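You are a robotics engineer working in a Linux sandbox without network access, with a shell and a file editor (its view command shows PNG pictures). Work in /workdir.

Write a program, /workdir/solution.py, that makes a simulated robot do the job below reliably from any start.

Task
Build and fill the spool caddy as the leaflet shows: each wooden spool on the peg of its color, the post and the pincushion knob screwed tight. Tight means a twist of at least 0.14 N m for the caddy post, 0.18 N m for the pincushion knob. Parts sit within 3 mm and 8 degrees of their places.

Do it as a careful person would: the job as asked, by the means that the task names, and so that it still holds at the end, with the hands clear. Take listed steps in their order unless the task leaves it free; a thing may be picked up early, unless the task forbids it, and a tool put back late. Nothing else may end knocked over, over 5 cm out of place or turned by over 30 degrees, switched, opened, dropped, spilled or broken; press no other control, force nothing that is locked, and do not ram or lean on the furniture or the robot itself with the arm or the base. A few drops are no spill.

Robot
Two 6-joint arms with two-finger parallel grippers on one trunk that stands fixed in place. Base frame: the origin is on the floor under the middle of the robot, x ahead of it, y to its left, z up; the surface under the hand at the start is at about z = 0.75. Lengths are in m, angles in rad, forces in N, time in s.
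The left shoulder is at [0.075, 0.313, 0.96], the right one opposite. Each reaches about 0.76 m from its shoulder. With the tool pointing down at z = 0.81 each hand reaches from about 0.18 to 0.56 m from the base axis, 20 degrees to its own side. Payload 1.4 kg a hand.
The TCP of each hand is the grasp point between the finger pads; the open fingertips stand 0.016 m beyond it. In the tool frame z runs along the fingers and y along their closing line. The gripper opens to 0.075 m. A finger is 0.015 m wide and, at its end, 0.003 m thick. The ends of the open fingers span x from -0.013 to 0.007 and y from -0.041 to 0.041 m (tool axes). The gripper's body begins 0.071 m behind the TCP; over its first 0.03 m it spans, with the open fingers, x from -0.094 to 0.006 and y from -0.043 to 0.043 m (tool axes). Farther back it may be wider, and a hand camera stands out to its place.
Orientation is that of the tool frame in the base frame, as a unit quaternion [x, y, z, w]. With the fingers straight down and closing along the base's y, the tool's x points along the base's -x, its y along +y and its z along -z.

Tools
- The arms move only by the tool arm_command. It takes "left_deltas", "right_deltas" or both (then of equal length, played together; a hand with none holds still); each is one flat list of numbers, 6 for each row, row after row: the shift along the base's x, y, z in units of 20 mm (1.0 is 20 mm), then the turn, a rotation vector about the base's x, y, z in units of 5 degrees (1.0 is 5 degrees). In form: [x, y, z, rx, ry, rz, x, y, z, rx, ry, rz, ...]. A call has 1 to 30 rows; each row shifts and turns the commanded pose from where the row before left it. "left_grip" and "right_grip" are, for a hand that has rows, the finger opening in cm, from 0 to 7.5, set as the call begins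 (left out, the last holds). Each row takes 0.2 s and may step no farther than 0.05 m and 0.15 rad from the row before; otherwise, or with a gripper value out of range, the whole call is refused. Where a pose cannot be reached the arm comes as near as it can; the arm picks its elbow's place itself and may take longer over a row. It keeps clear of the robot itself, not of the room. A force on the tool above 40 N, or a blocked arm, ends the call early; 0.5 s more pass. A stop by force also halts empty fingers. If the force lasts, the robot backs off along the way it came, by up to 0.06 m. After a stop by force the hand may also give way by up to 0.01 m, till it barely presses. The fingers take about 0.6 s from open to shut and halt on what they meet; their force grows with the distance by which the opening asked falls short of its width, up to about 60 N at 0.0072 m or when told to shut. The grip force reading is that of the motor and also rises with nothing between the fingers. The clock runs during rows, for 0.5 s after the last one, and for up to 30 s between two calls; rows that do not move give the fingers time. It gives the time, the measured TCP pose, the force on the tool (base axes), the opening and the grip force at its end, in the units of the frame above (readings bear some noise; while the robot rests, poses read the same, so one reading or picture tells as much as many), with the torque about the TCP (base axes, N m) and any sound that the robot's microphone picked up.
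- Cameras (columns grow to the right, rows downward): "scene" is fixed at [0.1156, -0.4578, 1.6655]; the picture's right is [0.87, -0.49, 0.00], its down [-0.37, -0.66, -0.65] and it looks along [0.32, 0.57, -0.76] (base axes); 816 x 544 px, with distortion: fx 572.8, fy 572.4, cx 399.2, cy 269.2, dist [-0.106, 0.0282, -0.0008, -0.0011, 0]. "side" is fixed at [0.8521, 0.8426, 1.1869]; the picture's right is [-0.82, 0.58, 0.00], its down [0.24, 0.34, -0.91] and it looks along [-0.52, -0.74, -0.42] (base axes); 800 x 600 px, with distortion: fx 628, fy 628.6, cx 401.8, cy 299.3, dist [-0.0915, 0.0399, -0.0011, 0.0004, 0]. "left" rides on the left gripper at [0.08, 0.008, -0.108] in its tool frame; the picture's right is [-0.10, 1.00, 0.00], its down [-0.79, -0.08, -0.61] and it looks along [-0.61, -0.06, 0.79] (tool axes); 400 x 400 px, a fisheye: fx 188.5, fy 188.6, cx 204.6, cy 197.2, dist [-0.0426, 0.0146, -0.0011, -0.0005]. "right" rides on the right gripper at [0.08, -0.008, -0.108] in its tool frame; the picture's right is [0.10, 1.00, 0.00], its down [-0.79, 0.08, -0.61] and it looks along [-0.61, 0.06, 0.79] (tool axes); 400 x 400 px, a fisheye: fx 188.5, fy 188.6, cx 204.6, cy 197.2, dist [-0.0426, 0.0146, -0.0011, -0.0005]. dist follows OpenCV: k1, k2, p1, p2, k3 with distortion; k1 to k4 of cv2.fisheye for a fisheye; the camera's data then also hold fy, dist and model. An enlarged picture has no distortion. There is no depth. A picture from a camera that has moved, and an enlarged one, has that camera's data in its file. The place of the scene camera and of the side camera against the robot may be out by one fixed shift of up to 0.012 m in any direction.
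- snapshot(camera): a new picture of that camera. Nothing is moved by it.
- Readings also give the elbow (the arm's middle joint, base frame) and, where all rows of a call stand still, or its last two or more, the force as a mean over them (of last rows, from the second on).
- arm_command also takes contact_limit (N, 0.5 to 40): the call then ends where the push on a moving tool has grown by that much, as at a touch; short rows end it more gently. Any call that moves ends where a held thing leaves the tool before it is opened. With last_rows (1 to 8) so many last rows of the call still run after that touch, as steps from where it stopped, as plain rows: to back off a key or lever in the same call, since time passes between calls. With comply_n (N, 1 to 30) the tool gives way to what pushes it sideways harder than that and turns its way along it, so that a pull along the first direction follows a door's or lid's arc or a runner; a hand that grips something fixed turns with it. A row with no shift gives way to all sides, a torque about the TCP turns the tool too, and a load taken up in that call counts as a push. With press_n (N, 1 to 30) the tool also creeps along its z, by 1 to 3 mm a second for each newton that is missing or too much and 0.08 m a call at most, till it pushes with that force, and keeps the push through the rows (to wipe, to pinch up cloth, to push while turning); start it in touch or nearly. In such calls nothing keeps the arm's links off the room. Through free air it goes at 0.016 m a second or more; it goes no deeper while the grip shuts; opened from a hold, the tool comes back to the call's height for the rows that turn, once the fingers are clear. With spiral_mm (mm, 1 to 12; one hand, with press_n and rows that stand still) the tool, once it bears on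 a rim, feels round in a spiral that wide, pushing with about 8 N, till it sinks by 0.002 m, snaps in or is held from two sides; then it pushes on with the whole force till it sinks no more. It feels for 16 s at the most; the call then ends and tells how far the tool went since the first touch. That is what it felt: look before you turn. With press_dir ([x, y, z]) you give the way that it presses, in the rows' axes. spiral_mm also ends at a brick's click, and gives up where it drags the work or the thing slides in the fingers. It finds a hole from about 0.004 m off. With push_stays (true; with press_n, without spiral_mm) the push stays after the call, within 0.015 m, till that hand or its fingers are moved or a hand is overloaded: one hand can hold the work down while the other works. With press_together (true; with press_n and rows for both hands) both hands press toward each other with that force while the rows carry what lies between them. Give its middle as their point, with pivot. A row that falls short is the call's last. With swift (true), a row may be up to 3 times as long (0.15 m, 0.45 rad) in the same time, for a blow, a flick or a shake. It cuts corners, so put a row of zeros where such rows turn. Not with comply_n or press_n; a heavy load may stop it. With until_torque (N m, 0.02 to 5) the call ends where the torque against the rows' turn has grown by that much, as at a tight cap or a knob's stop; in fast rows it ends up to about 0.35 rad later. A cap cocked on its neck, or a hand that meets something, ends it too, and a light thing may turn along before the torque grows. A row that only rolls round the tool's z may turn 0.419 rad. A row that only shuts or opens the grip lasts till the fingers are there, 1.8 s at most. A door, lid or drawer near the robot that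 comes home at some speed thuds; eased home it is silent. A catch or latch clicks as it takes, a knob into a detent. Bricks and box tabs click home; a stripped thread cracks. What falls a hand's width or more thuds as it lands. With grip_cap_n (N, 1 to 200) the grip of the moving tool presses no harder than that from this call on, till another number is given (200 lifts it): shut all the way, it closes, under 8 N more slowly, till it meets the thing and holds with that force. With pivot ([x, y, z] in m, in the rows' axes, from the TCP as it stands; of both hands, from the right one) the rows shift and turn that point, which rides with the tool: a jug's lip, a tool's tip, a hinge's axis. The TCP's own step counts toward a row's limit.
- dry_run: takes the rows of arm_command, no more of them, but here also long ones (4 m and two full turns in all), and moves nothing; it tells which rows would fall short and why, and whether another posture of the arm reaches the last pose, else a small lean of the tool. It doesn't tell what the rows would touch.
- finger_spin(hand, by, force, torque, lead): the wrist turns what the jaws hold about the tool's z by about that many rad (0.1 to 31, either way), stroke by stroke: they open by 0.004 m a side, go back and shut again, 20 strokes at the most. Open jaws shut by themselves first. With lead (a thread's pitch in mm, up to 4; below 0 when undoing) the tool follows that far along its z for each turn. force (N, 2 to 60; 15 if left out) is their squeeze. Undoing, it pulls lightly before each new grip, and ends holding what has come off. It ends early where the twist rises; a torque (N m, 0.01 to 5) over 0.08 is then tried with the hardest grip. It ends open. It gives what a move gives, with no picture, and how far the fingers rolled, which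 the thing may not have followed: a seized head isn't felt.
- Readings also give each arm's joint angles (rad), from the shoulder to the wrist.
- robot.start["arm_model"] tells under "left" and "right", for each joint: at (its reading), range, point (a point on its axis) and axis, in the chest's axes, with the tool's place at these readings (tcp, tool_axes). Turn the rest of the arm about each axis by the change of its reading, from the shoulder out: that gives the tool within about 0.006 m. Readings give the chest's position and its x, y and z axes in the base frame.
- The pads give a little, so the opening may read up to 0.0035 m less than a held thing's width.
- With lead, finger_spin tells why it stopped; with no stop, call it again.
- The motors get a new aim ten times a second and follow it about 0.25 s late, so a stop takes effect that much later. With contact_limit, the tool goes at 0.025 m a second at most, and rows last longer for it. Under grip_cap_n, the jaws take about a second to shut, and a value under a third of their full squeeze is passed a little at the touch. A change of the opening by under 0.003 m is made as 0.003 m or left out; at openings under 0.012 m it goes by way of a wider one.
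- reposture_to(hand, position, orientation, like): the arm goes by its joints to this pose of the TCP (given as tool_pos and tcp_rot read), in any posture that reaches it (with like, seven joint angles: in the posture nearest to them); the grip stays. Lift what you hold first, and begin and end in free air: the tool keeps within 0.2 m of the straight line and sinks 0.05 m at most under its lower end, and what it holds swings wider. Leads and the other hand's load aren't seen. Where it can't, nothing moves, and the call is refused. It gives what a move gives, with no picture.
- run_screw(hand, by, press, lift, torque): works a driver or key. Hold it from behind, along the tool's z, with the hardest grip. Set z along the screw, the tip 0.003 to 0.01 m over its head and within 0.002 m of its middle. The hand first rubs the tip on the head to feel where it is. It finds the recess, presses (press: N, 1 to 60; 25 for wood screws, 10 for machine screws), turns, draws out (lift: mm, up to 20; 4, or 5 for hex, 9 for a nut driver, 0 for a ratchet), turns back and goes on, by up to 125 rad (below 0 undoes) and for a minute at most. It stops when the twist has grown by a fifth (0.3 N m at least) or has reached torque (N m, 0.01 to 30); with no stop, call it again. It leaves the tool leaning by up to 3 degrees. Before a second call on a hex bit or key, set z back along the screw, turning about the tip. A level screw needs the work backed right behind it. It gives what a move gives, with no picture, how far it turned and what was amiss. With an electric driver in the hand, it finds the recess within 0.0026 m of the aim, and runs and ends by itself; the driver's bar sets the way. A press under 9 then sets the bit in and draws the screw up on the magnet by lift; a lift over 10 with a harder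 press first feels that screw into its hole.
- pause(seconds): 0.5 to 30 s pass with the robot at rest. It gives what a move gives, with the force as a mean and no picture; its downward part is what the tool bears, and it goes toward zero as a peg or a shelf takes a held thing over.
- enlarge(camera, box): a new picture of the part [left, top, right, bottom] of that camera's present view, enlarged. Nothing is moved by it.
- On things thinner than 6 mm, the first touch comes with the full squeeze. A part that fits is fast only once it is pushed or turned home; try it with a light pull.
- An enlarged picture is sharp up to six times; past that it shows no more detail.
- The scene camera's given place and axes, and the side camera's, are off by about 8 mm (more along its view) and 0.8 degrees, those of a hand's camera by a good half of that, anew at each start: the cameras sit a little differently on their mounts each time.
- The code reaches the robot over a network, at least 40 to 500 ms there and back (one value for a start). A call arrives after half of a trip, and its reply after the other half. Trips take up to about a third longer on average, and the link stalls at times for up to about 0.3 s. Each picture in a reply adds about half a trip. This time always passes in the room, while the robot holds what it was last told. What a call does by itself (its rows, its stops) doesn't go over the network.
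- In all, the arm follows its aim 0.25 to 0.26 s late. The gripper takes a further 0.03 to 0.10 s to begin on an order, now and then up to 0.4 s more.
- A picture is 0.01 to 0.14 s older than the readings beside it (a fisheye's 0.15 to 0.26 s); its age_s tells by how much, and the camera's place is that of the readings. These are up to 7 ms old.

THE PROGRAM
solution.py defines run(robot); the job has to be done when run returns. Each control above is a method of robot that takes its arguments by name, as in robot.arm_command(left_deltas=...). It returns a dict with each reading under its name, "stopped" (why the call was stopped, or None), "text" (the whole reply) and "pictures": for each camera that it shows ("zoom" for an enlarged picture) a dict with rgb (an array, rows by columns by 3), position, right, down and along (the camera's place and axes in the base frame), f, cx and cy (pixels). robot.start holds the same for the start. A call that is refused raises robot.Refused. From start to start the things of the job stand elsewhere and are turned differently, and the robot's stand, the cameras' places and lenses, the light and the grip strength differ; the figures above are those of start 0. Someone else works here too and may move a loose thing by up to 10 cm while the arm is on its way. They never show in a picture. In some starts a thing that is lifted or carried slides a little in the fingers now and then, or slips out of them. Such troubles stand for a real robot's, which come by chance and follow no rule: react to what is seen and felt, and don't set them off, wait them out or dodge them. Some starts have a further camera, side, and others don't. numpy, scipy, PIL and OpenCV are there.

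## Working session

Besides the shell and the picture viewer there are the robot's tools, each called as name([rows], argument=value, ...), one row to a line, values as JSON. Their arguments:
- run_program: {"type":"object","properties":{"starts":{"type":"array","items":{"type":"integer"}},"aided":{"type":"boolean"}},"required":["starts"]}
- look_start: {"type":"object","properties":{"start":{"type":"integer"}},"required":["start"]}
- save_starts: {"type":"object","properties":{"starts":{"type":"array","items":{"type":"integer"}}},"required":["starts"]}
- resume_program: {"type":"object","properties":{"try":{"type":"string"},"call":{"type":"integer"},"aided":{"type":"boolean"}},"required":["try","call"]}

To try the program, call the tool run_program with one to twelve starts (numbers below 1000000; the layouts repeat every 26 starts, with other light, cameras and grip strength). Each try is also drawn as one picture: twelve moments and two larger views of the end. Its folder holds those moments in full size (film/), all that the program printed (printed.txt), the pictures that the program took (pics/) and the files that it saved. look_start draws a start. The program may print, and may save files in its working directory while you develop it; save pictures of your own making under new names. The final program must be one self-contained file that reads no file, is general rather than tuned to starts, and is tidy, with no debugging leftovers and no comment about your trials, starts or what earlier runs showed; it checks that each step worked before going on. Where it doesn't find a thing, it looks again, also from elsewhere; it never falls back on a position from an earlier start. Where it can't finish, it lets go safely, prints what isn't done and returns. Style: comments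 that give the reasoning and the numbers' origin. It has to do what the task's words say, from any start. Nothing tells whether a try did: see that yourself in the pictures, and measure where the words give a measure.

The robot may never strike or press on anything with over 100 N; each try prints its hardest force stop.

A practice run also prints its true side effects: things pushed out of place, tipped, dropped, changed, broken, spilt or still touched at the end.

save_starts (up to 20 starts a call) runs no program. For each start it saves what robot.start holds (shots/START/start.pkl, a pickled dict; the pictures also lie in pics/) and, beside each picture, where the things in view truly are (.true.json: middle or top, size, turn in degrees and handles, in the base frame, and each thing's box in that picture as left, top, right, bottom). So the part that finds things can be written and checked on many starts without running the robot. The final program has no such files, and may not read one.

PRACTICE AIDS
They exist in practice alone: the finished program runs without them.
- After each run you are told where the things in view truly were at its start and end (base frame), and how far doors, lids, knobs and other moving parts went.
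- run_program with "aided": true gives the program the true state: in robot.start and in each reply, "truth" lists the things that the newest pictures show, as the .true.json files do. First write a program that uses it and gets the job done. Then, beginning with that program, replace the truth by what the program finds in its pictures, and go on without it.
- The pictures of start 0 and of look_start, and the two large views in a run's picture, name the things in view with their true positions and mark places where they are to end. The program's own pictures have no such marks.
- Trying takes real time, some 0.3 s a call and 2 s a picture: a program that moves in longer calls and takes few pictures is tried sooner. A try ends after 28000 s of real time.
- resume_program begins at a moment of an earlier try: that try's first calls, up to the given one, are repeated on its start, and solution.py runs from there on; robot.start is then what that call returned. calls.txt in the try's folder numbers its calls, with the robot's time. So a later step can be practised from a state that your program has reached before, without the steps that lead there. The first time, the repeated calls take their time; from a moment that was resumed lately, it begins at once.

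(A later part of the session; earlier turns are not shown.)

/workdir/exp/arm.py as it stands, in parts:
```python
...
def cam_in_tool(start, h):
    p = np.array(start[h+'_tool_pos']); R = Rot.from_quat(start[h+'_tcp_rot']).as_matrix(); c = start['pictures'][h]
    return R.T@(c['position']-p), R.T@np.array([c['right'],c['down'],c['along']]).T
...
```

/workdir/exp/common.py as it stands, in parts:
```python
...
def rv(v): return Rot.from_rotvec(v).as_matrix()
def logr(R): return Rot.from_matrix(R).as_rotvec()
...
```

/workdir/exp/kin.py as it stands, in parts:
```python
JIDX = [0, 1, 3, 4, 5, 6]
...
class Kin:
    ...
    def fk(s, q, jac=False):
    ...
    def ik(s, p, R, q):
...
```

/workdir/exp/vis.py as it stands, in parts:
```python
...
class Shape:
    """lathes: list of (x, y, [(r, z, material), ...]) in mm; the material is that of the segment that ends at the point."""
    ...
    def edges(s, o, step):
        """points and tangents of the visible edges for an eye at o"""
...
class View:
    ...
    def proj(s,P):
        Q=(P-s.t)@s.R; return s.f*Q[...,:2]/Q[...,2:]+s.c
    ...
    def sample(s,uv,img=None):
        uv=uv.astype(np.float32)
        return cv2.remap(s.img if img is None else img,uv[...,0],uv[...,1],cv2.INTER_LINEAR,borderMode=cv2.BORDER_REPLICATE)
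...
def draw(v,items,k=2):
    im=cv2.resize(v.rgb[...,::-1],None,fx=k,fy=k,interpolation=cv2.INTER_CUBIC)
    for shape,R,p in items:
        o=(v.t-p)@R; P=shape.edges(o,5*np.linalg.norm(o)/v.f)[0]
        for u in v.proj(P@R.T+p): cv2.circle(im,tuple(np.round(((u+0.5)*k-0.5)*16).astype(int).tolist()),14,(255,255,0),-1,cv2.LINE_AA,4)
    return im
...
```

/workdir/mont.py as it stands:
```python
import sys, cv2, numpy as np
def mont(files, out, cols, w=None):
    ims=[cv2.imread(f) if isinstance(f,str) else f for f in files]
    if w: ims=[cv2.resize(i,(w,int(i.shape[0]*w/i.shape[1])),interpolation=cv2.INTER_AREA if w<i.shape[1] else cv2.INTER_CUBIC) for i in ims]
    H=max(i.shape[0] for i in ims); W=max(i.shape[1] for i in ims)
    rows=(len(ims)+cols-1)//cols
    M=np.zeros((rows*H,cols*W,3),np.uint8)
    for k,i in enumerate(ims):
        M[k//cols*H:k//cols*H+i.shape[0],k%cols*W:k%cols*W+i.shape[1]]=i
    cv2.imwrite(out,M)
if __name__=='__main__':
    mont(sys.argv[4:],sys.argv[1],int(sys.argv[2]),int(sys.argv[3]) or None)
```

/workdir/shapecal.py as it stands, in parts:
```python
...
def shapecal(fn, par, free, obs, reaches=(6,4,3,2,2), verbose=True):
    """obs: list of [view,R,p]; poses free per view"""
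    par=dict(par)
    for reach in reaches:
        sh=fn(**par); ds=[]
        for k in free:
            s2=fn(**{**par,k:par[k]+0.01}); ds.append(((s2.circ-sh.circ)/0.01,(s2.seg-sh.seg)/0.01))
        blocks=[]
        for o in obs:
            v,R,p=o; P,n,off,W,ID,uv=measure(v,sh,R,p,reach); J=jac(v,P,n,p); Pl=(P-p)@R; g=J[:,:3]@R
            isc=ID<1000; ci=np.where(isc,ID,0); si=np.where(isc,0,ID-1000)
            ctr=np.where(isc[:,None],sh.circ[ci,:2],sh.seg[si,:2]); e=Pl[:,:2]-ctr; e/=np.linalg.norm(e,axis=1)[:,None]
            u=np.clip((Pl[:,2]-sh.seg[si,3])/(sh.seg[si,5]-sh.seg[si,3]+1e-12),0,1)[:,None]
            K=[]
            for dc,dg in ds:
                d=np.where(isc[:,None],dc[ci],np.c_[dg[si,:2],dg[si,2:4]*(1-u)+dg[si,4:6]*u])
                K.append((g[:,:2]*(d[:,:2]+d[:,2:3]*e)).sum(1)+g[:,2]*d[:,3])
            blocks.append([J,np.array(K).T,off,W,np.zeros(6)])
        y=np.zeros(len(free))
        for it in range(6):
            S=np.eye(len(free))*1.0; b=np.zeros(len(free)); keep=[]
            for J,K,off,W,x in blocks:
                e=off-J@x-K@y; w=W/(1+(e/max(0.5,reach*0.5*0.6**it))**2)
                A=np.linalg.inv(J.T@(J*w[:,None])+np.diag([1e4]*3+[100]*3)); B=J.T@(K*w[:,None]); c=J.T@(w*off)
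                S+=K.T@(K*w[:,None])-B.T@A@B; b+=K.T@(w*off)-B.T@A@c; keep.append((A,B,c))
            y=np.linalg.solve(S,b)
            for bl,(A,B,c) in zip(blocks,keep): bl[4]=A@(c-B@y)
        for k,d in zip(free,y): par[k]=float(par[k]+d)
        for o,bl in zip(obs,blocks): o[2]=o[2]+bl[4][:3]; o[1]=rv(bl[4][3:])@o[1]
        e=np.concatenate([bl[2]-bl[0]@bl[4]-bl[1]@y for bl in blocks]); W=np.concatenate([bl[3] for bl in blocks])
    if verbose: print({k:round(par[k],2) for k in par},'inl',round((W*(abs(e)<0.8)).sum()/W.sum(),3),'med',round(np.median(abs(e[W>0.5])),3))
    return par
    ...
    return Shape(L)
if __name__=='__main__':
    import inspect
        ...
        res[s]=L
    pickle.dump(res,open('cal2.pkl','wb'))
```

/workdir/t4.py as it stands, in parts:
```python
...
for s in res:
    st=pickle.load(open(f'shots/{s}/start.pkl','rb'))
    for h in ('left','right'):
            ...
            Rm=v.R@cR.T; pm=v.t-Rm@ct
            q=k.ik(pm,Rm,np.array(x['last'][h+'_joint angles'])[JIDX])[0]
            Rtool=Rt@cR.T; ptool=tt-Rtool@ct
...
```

View /workdir/v/a.png

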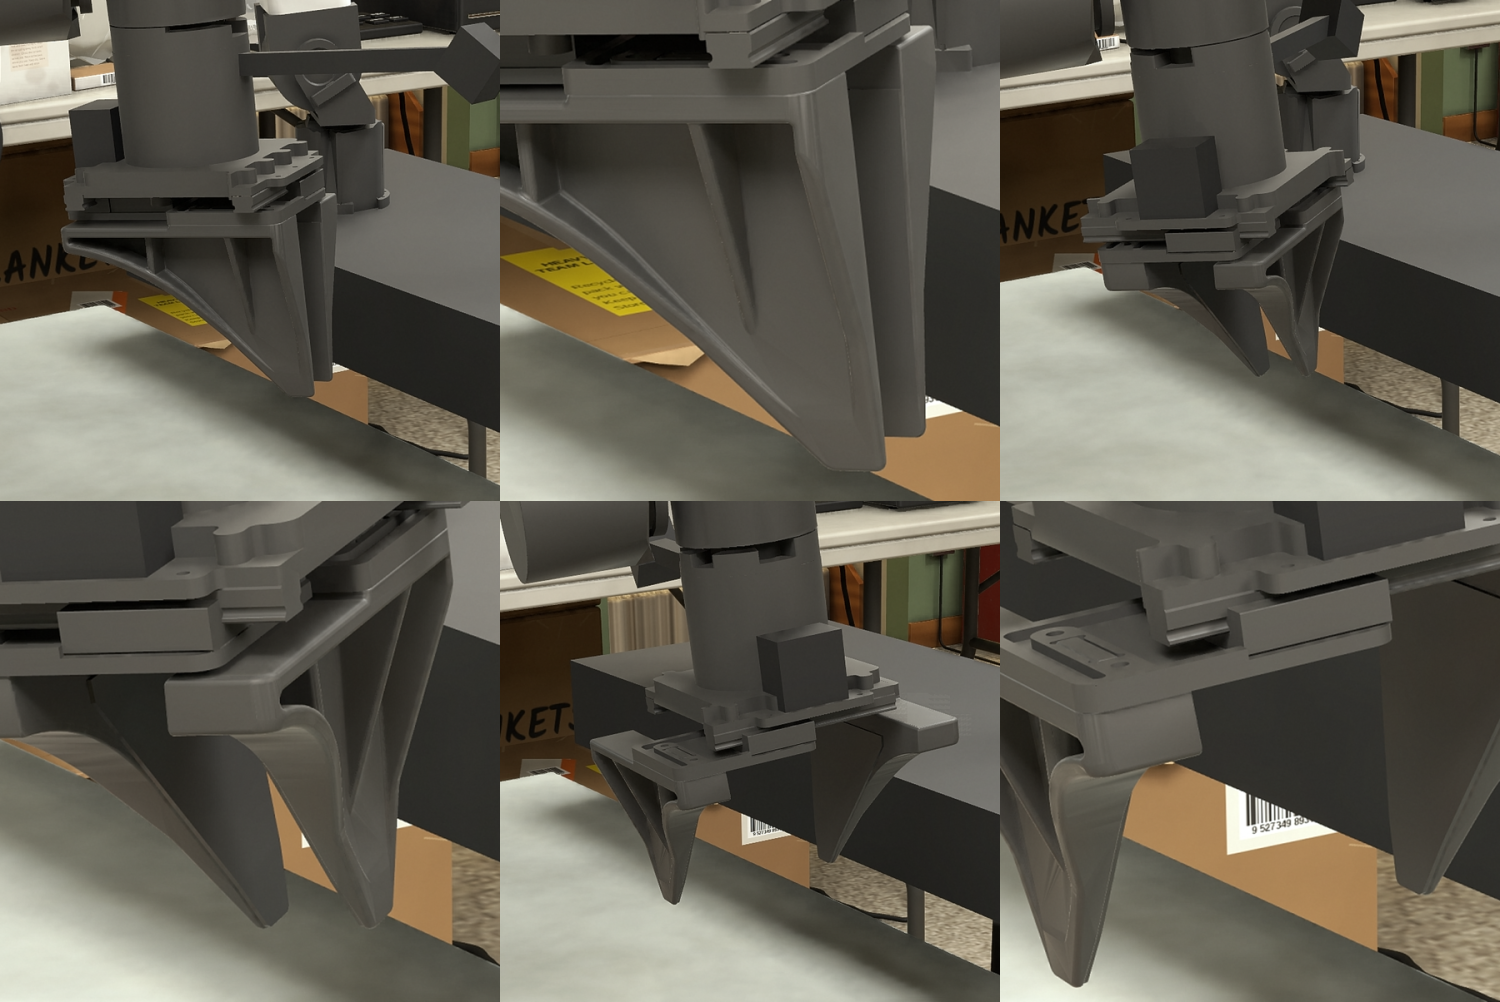

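View /workdir/v/b.png

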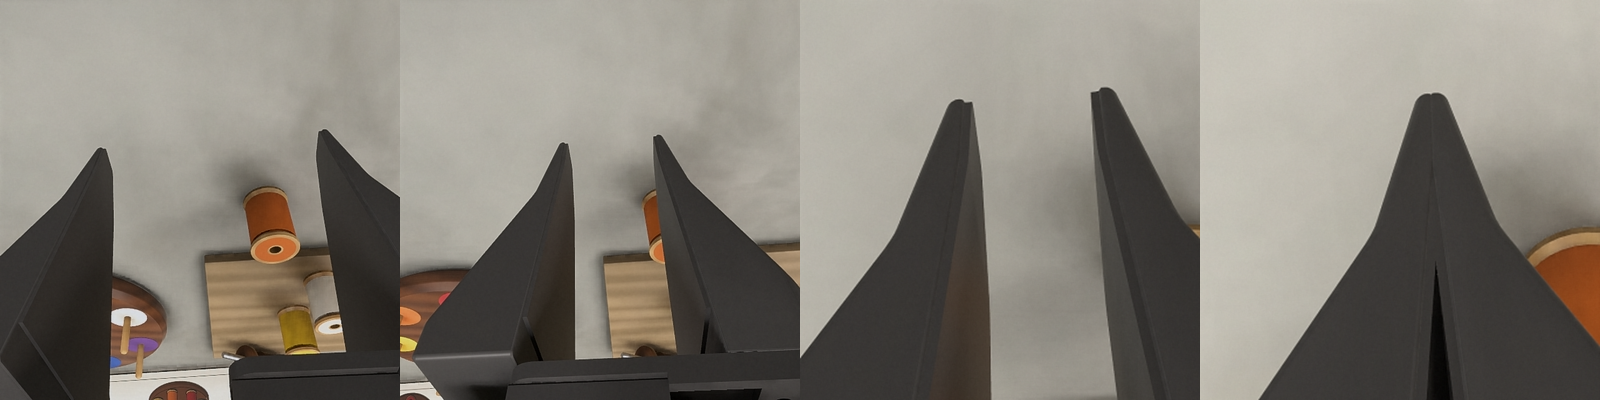

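```bash
cd /workdir; cat > t5.py <<'EOF'
import pickle,glob,cv2
from mont import mont
log=pickle.load(open(sorted(glob.glob('runs/006*'))[-1]+'/log.pkl','rb'))
L=[(t,k['camera'],r['pictures']['zoom']['rgb'][...,::-1]) for n,t,k,r,d in log if n=='enlarge']
ims=[]
for nm in ('purple','post','tier','knob','thimble','bobbin'):
    w=[i for t,c,i in L if t==nm and c in('left','right')]
    s=[i for t,c,i in L if t==nm and c=='side'][0]
    ims+=w[:5]+[s[:,100:700]]
mont(ims,'v/a.png',6,280)
EOF
python3 t5.py
```

```text
(no output)
```

View /workdir/v/a.png

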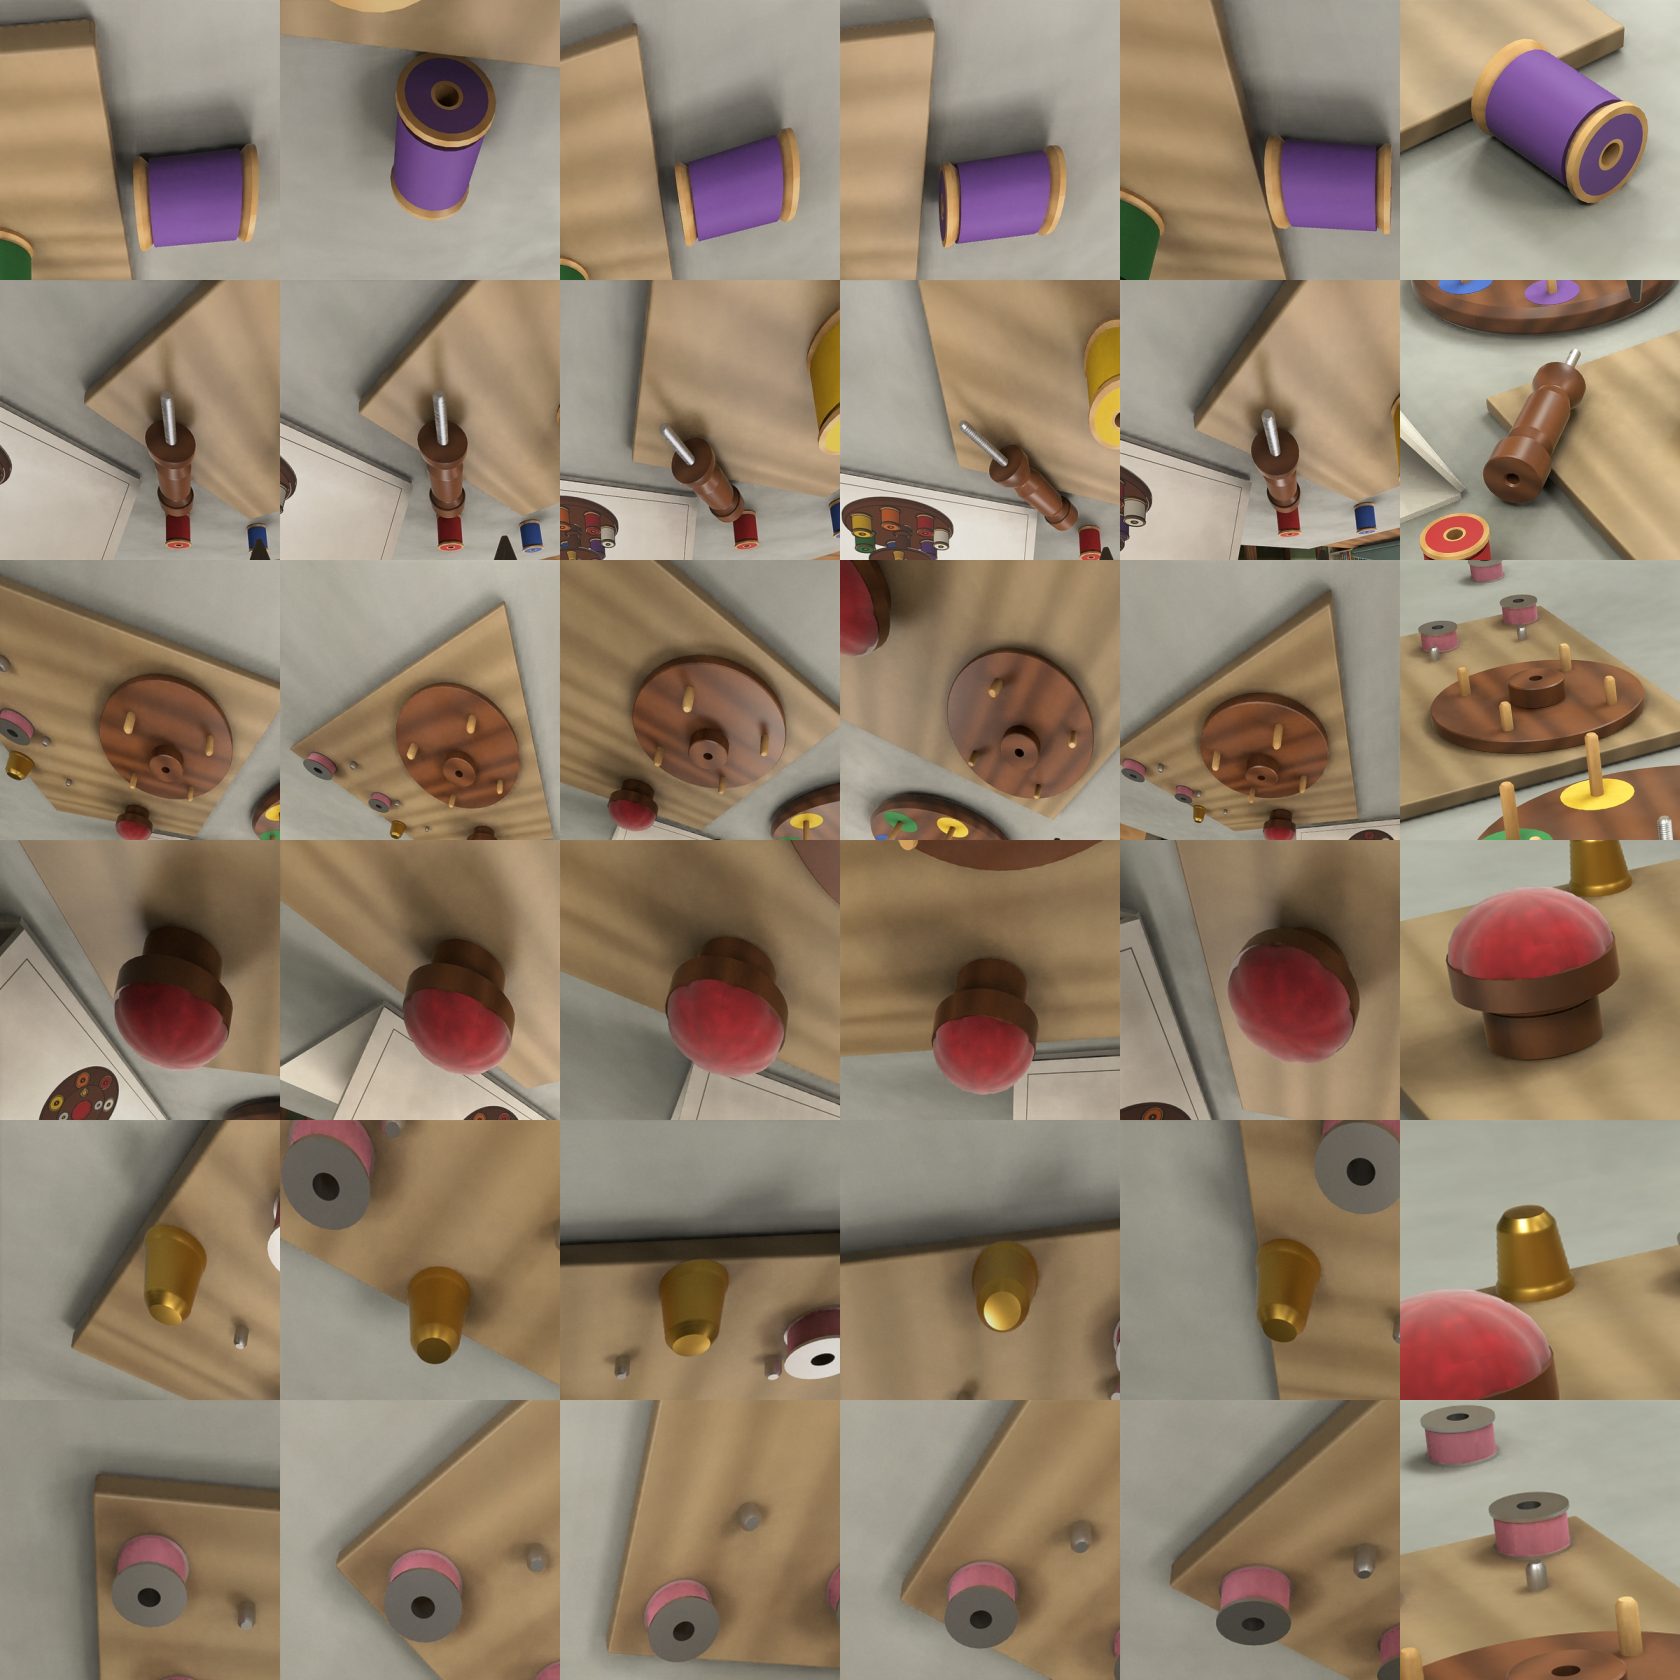

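```bash
cd /workdir; cat > partcal.py <<'EOF'
from shapecal import *
from mont import mont
from scipy.optimize import least_squares
import inspect, sys
def grav(k,q):
    p,R,J,P,A=k.fk(q,True)
    pts=[((P[1]+P[2])/2,1.47,2),((P[2]+P[3])/2,0.98,3),((P[3]+P[4])/2,0.47,4),((P[4]+P[5])/2,0.4,5),(p+R@[-0.045,0,-0.09],0.7,6)]
    return np.array([sum(m*A[i]@np.cross(c-P[i],[0,0,-9.81]) for c,m,n in pts if n>i) for i in range(6)])
def calib(s):
    res=pickle.load(open('cal2.pkl','rb'))[s]; st=pickle.load(open(f'shots/{s}/start.pkl','rb')); out={}
    for h in ('left','right'):
        k=Kin(st,h); ct,cR=cam_in_tool(st,h)
        def getq(pic,last,k=k,ct=ct,cR=cR,h=h):
            v=View(pic); Rm=v.R@cR.T; return k.ik(v.t-Rm@ct,Rm,np.array(last[h+'_joint angles'])[JIDX])[0]
        def cam(x,q,g,k=k,ct=ct,cR=cR):
            p,R=k.fk(q+x[:6]+x[15:21]*g); return R@cR@rv(x[9:12]),p+x[12:15]+R@(ct+x[6:9])
        D=[]
        for x in res:
            if x['cam']!=h: continue
            v=View(x['pic']); Rw=x['R0']@x['R'].T; q=getq(x['pic'],x['last']); D.append((q,grav(k,q),Rw@v.R,x['p0']+Rw@(v.t-x['p'])))
        B=res[0]['p0']
        def resid(x):
            o=[]
            for q,g,Rt,tt in D:
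                Rc,tc=cam(x,q,g); o.append(np.r_[(tc+Rc@(Rt.T@(B-tt))-B)/0.001,logr(Rc@Rt.T)/0.003])
            return np.r_[np.ravel(o),x/np.r_[[0.05]*6,[0.004]*3,[0.01]*3,[0.003]*3,[0.01]*6]]
        x=least_squares(resid,np.zeros(21),loss='soft_l1').x
        out[h]=lambda pic,last,x=x,k=k,getq=getq,cam=cam:(lambda q:cam(x,q,grav(k,q)))(getq(pic,last))
    for x in res:
        if x['cam'] in('scene','side'):
            v=View(x['pic']); Rw=x['R0']@x['R'].T; out[x['cam']]=lambda pic,last,a=Rw@v.R,b=x['p0']+Rw@(v.t-x['p']):(a,b)
    return out
def spool(R=14.75,f=2.5,ri=12,g=5,t=14,b=3.6,l0=5,l1=12.3,H=40,c=0.4):
    return Shape([(0,0,[(b,0),(l0,0,'p'),(l1,0,'c'),(R-c,0,'p'),(R,c,'p'),(R,f,'p'),(ri,g,'p'),(t,g,'c'),(t,H-g,'c'),(ri,H-g,'c'),(R,H-f,'p'),(R,H-c,'p'),(R-c,H,'p'),(l1,H,'p'),(l0,H,'c'),(b,H,'p'),(b,0,'h')])])
def post(b=3.2,r0=15,z0=16,r1=10.5,z1=20,r2=12,z2=28,r3=12,z3=58,r4=9,z4=66,r5=14,z5=75,r6=14,z6=80,sr=3,H=110,st=2):
    return Shape([(0,0,[(0,14),(b,14,'h'),(b,0,'h'),(r0,0,'w'),(r0,z0,'w'),(r1,z1,'w'),(r2,z2,'w'),(r3,z3,'w'),(r4,z4,'w'),(r5,z5,'w'),(r6,z6,'w'),(sr,z6,'w'),(sr,H-1,'s'),(st,H,'s'),(0,H,'s')])])
def tier(R=53,T=6,hr=13,hz=16,b=3.3,pr=2.4,pz=21,ring=40,pt=1.6,Rt=52.3,Rb=53):
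    L=[(0,0,[(b,0),(Rb,0,'w'),(R,T-0.7,'w'),(Rt,T,'w'),(hr,T,'w'),(hr,hz,'w'),(b,hz,'w'),(b,0,'h')])]
    for a in np.pi/4+np.pi/2*np.arange(4): L.append((ring*np.cos(a),ring*np.sin(a),[(pr,T),(pr,pz-1.2,'p'),(pt,pz,'p'),(0,pz,'p')]))
    return Shape(L)
def knob(r0=15,z0=13,r1=22.5,z1=20,z2=30,r2=21.5,r3=19.5,r4=14.5,r5=8,H=45):
    return Shape([(0,0,[(0,0),(r0,0,'w'),(r0,z0,'w'),(r1,z1,'w'),(r1,z2,'w'),(r2,z2,'r'),(r3,36,'r'),(r4,41,'r'),(r5,44,'r'),(0,H,'r')])])
def thimble(r0=9.5,z0=2,r1=8.5,z1=3.5,r2=7,z2=18,r3=4.5,H=21):
    return Shape([(0,0,[(0,0),(r0,0,'b'),(r0,z0,'b'),(r1,z1,'b'),(r2,z2,'b'),(r3,H,'b'),(0,H,'b')])])
def bobbin(R=10.3,f=0.8,t=9.5,b=3,H=11.7):
    return Shape([(0,0,[(b,0),(R,0,'s'),(R,f,'s'),(t,f,'s'),(t,H-f,'k'),(R,H-f,'s'),(R,H,'s'),(b,H,'s'),(b,0,'h')])])
def truth_pose(t):
    R=rv([0,0,np.radians(t['yaw'])])@rv([np.radians(t['tilt']),0,0])
    return R,np.array(t['centre'])-R[:,2]*t['size'][2]/2
def slide(v,sh,R,p,rad=24):
    best=None; o=(v.t-p)@R; P,T,W,ID=sh.edges(o,6*np.linalg.norm(o)/v.f); P=P@R.T+p; T=T@R.T
    uv=v.proj(P); tn=v.proj(P+1e-4*T)-uv; tn/=np.linalg.norm(tn,axis=1)[:,None]; n=np.c_[-tn[:,1],tn[:,0]]
    im=cv2.GaussianBlur(v.img,(0,0),1.2); gx=cv2.Sobel(im,-1,1,0)/8; gy=cv2.Sobel(im,-1,0,1)/8
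    g=np.stack(np.meshgrid(np.arange(-rad,rad+1,1.5),np.arange(-rad,rad+1,1.5)),-1).reshape(-1,1,2); u=uv[None]+g
    sc=(np.minimum(np.linalg.norm(v.sample(u,gx)*n[:,:1]+v.sample(u,gy)*n[:,1:],axis=2),8)*W).sum(1)
    d=g[sc.argmax(),0]; return p+v.R[:,:2]@d*((p-v.t)@v.R[:,2])/v.f
if __name__=='__main__':
    cams=calib(0); log=pickle.load(open('runs/006_start0/log.pkl','rb')); TT=log[0][3]['truth']
    ims=[]; allobs={}
    for tags,fn,fixed in ((('orange','purple','green'),spool,('H','c','ri')),(('post',),post,('H',)),(('tier',),tier,('R',)),(('knob',),knob,('H',)),(('thimble',),thimble,('H',)),(('bobbin',),bobbin,('H',))):
        par={k:p.default for k,p in inspect.signature(fn).parameters.items()}; sh=fn(); obs=[]
        for n,tag,k,r,d in log:
            if n!='enlarge' or tag not in tags: continue
            pic=r['pictures']['zoom']; v=View(pic,*cams[k['camera']](pic,r['last'])); t=[t for t in TT if tag in t['name']][0]
            R,p=truth_pose(t); p=slide(v,sh,R,p); obs.append([v,R,p])
        allobs[tags[0]]=obs
        ims+=[draw(o[0],[(sh,o[1],o[2])],1) for o in (obs[1],obs[3])]+[cv2.resize(draw(o[0],[(sh,o[1],o[2])],1)[:,100:700][:600],(400,400)) for o in obs[-2:]]
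    pickle.dump(allobs,open('partobs.pkl','wb'))
    mont(ims[4:20],'v/a.png',4)
EOF
python3 partcal.py
```

```text
(no output)
```

View /workdir/v/a.png

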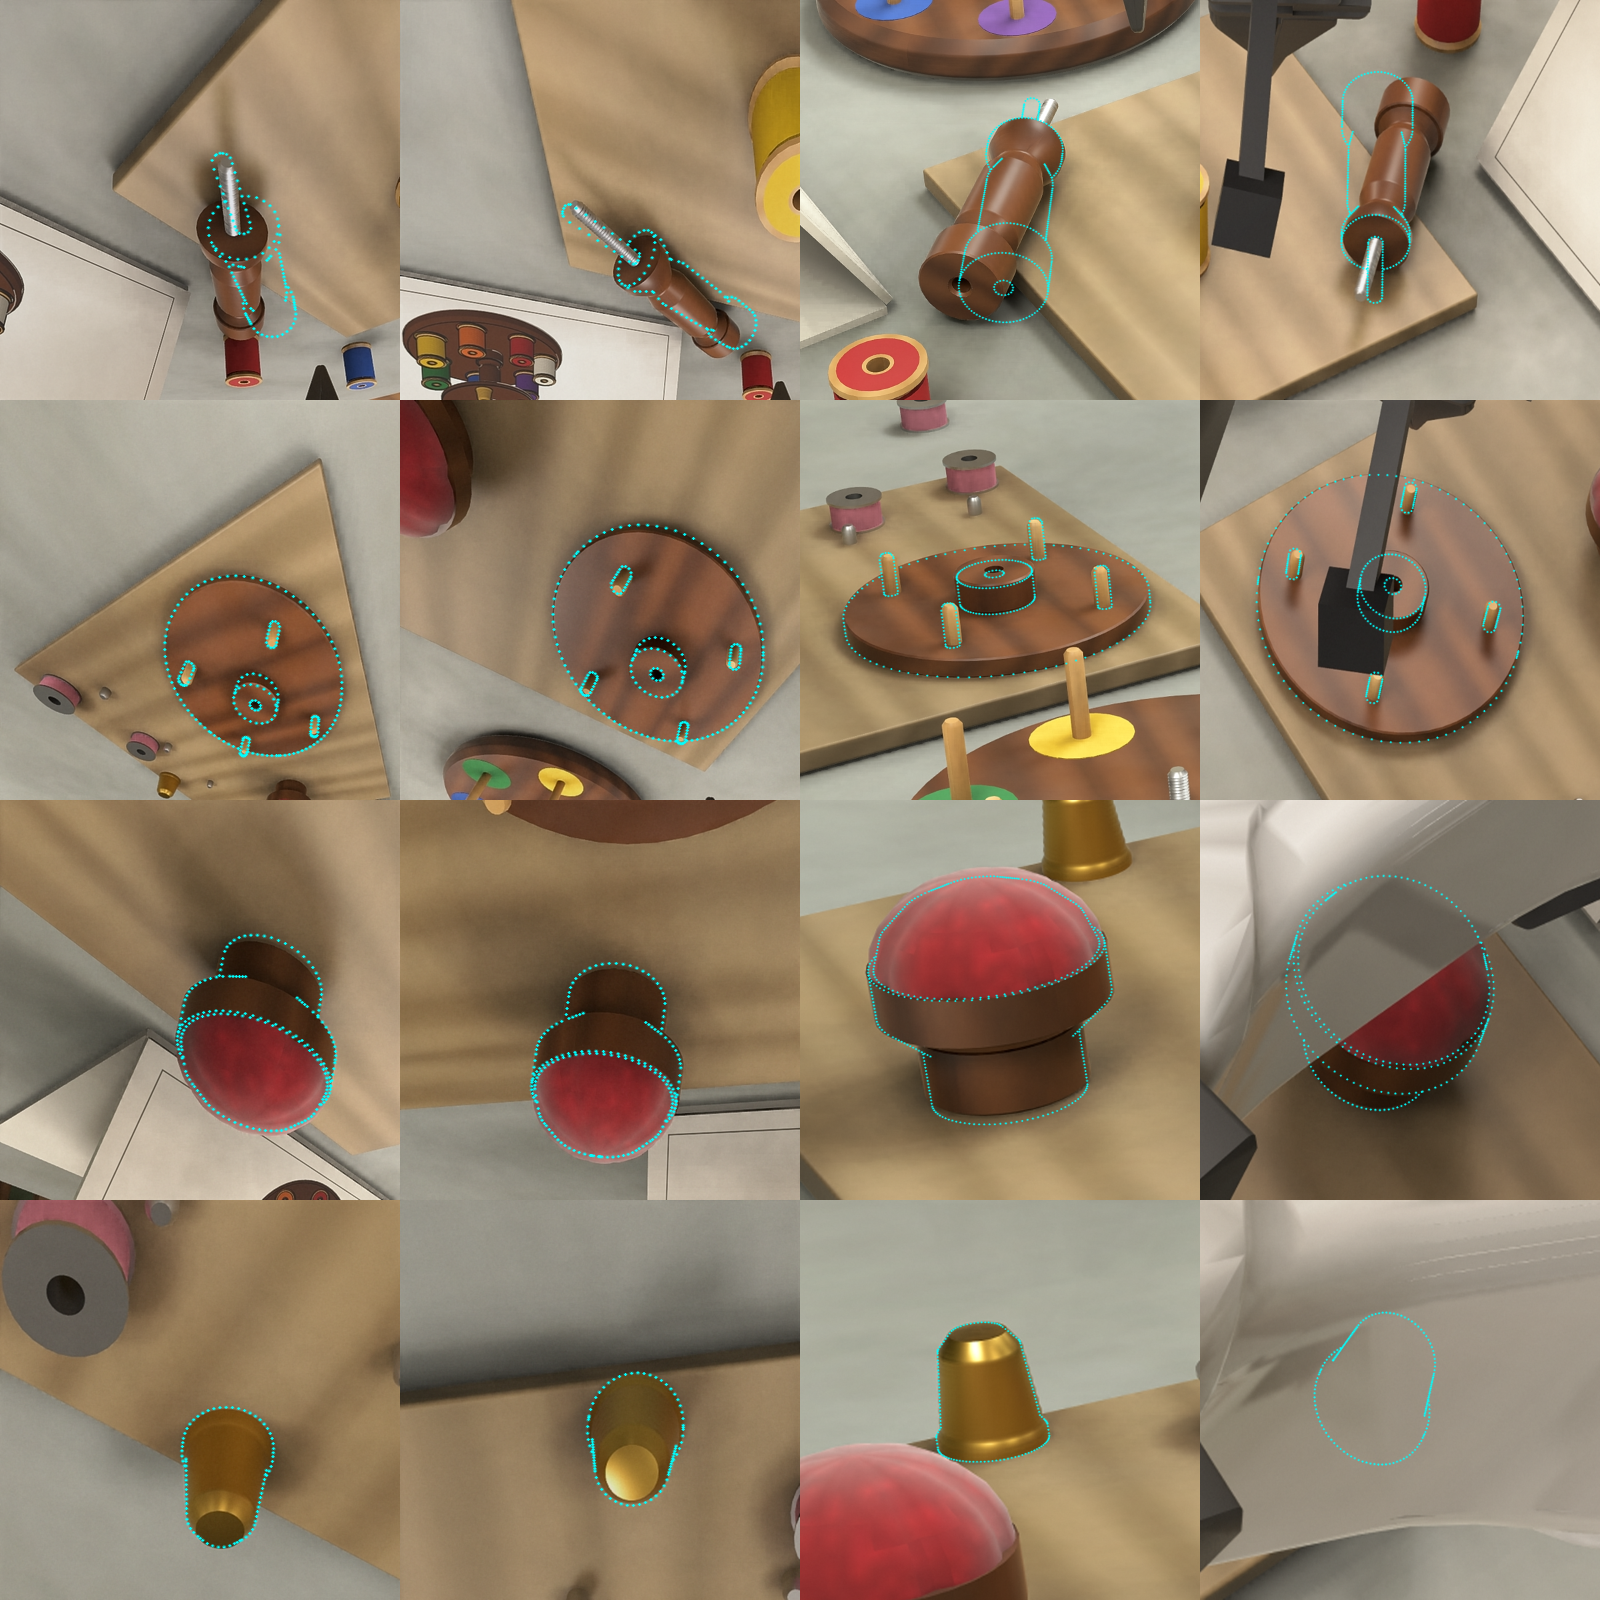

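```bash
cd /workdir; python3 - <<'EOF'
s=open('shapecal.py').read()
s=s.replace("v,R,p=o; P","v,R,p=o[:3]; P").replace("blocks.append([J,np.array(K).T,off,W,np.zeros(6)])","blocks.append([J,np.array(K).T,off,W,np.zeros(6),np.r_[o[4]-p,logr(o[3]@R.T)] if len(o)>3 else np.zeros(6),o[5] if len(o)>3 else np.array([1e4]*3+[100]*3)])")
s=s.replace("for J,K,off,W,x in blocks","for J,K,off,W,x,x0,pw in blocks").replace("np.diag([1e4]*3+[100]*3)); B=J.T@(K*w[:,None]); c=J.T@(w*off)","np.diag(pw)); B=J.T@(K*w[:,None]); c=J.T@(w*off)+pw*x0")
open('shapecal.py','w').write(s)
EOF
cat > partcal2.py <<'EOF'
from partcal import *
cams=calib(0); log=pickle.load(open('runs/006_start0/log.pkl','rb')); TT=log[0][3]['truth']
def knob(r0=15,z0=12,ri=12,zi=14,r1=22.5,z1=21,z2=30,r2=22,r3=20,r4=15.5,r5=9,H=45,ra=14):
    return Shape([(0,0,[(0,0),(ra,0,'w'),(r0,z0,'w'),(ri,zi,'w'),(r1,z1,'w'),(r2,z2,'w'),(r3,36,'r'),(r4,41,'r'),(r5,44,'r'),(0,H,'r')])])
def tier(R=53,T=6,hr=13,hz=16,b=3.3,pr=2.4,pz=21,ring=40,pt=1.6,Rb=52):
    L=[(0,0,[(b,0),(Rb,0,'w'),(R,T,'w'),(hr,T,'w'),(hr,hz,'w'),(b,hz,'w'),(b,0,'h')])]
    for a in np.pi/4+np.pi/2*np.arange(4): L.append((ring*np.cos(a),ring*np.sin(a),[(pr,T),(pr,pz-1.2,'p'),(pt,pz,'p'),(0,pz,'p')]))
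    return Shape(L)
ims=[]
for tags,fn,fixed in ((('orange','purple','green'),spool,('c','ri')),(('post',),post,()),(('tier',),tier,()),(('knob',),knob,('H',)),(('thimble',),thimble,()),(('bobbin',),bobbin,())):
    par={k:p.default for k,p in inspect.signature(fn).parameters.items()}; sh=fn(); obs=[]
    for n,tag,k,r,d in log:
        if n!='enlarge' or tag not in tags: continue
        if k['camera']=='scene' and tag in('knob','thimble','bobbin'): continue
        pic=r['pictures']['zoom']; v=View(pic,*cams[k['camera']](pic,r['last'])); t=dict([t for t in TT if tag in t['name']][0])
        if tag=='post': t['yaw']=-43
        if tag=='purple': t['yaw']=0
        R,p=truth_pose(t); p1=slide(v,sh,R,p)
        R1,p1,q,_=fit(v,sh,R,p1,sig=(0.001,0.02 if t['tilt']==0 else 0.1))
        if t['tilt']: R=R1; p=np.array(t['centre'])-R[:,2]*t['size'][2]/2
        obs.append([v,R1,p1,R,p,np.array([1/0.001**2]*3+[1/(0.03 if t['tilt'] else 0.003)**2]*3)])
    print(fn.__name__,end=' '); par=shapecal(fn,par,[k for k in par if k not in fixed],obs,reaches=(8,6,5,4,3,2,2)); sh=fn(**par)
    print('   along-view err',np.round([(o[2]-o[4])@(o[4]-o[0].t)/np.linalg.norm(o[4]-o[0].t)*1000 for o in obs],1))
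    if fn in(spool,post,knob): ims+=[draw(obs[3][0],[(sh,obs[3][1],obs[3][2])],1)]+[cv2.resize(draw(o[0],[(sh,o[1],o[2])],1)[:,100:700][:600],(400,400)) for o in obs[-2:]]
mont(ims[:6]+ims[6:],'v/a.png',3)
EOF
python3 partcal2.py
```

```text
spool {'R': 14.88, 'f': 2.4, 'ri': 12, 'g': 5.23, 't': 14.04, 'b': 3.51, 'l0': 4.78, 'l1': 12.43, 'H': 40.44, 'c': 0.4} inl 0.915 med 0.181
   along-view err [ 0.4 -0.9 -0.8 -0.1  0.9 -1.3  1.   0.6  0.4 -0.1 -2.8 -0.1 -1.  -1.7 -1.3 -0.4 -0.   0.  -0.2 -0.  -1.1  1.3 -1.1 -1.3  0.3  0.9 -0.6  1.  -0.3  0.2]
post {'b': 3.27, 'r0': 14.86, 'z0': 15.01, 'r1': 9.18, 'z1': 20.08, 'r2': 12.01, 'z2': 26.79, 'r3': 11.95, 'z3': 57.56, 'r4': 9.2, 'z4': 65.74, 'r5': 13.86, 'z5': 73.38, 'r6': 13.93, 'z6': 79.73, 'sr': 2.97, 'H': 109.19, 'st': 2.36} inl 0.925 med 0.202
   along-view err [ 0.1  0.7 -0.5 -0.9 -0.7  1.5 -0.1  1.6 -0.6 -0. ]
tier {'R': 52.32, 'T': 7.25, 'hr': 13.34, 'hz': 18.27, 'b': 3.18, 'pr': 2.68, 'pz': 21.06, 'ring': 38.96, 'pt': 1.85, 'Rb': 49.69} inl 0.854 med 0.213
   along-view err [ 0.  -0.6  0.7  1.1 -0.3  1.1  0.4  1.2 -0.8  0.1]
knob {'r0': 15.9, 'z0': 12.66, 'ri': 15.76, 'zi': 13.73, 'r1': 22.87, 'z1': 17.77, 'z2': 27.93, 'r2': 22.93, 'r3': 19.55, 'r4': 13.98, 'r5': 7.38, 'H': 45, 'ra': 15.74} inl 0.822 med 0.28
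   along-view err [ 0.9  1.   0.3 -0.1  0.7  1.1  0.2  2.4 -0.9]
thimble {'r0': 9.47, 'z0': 1.88, 'r1': 8.82, 'z1': 3.39, 'r2': 7.1, 'z2': 17.54, 'r3': 4.93, 'H': 20.83} inl 0.917 med 0.196
   along-view err [-0.   1.1  0.2  1.   0.3  0.5  1.4  0.2 -0.9]
bobbin {'R': 10.21, 'f': 1.05, 't': 10.19, 'b': 3.09, 'H': 11.53} inl 0.903 med 0.174
   along-view err [ 0.2  1.6  1.4  0.9  0.6  0.3  1.8  1.  -1.3]
```

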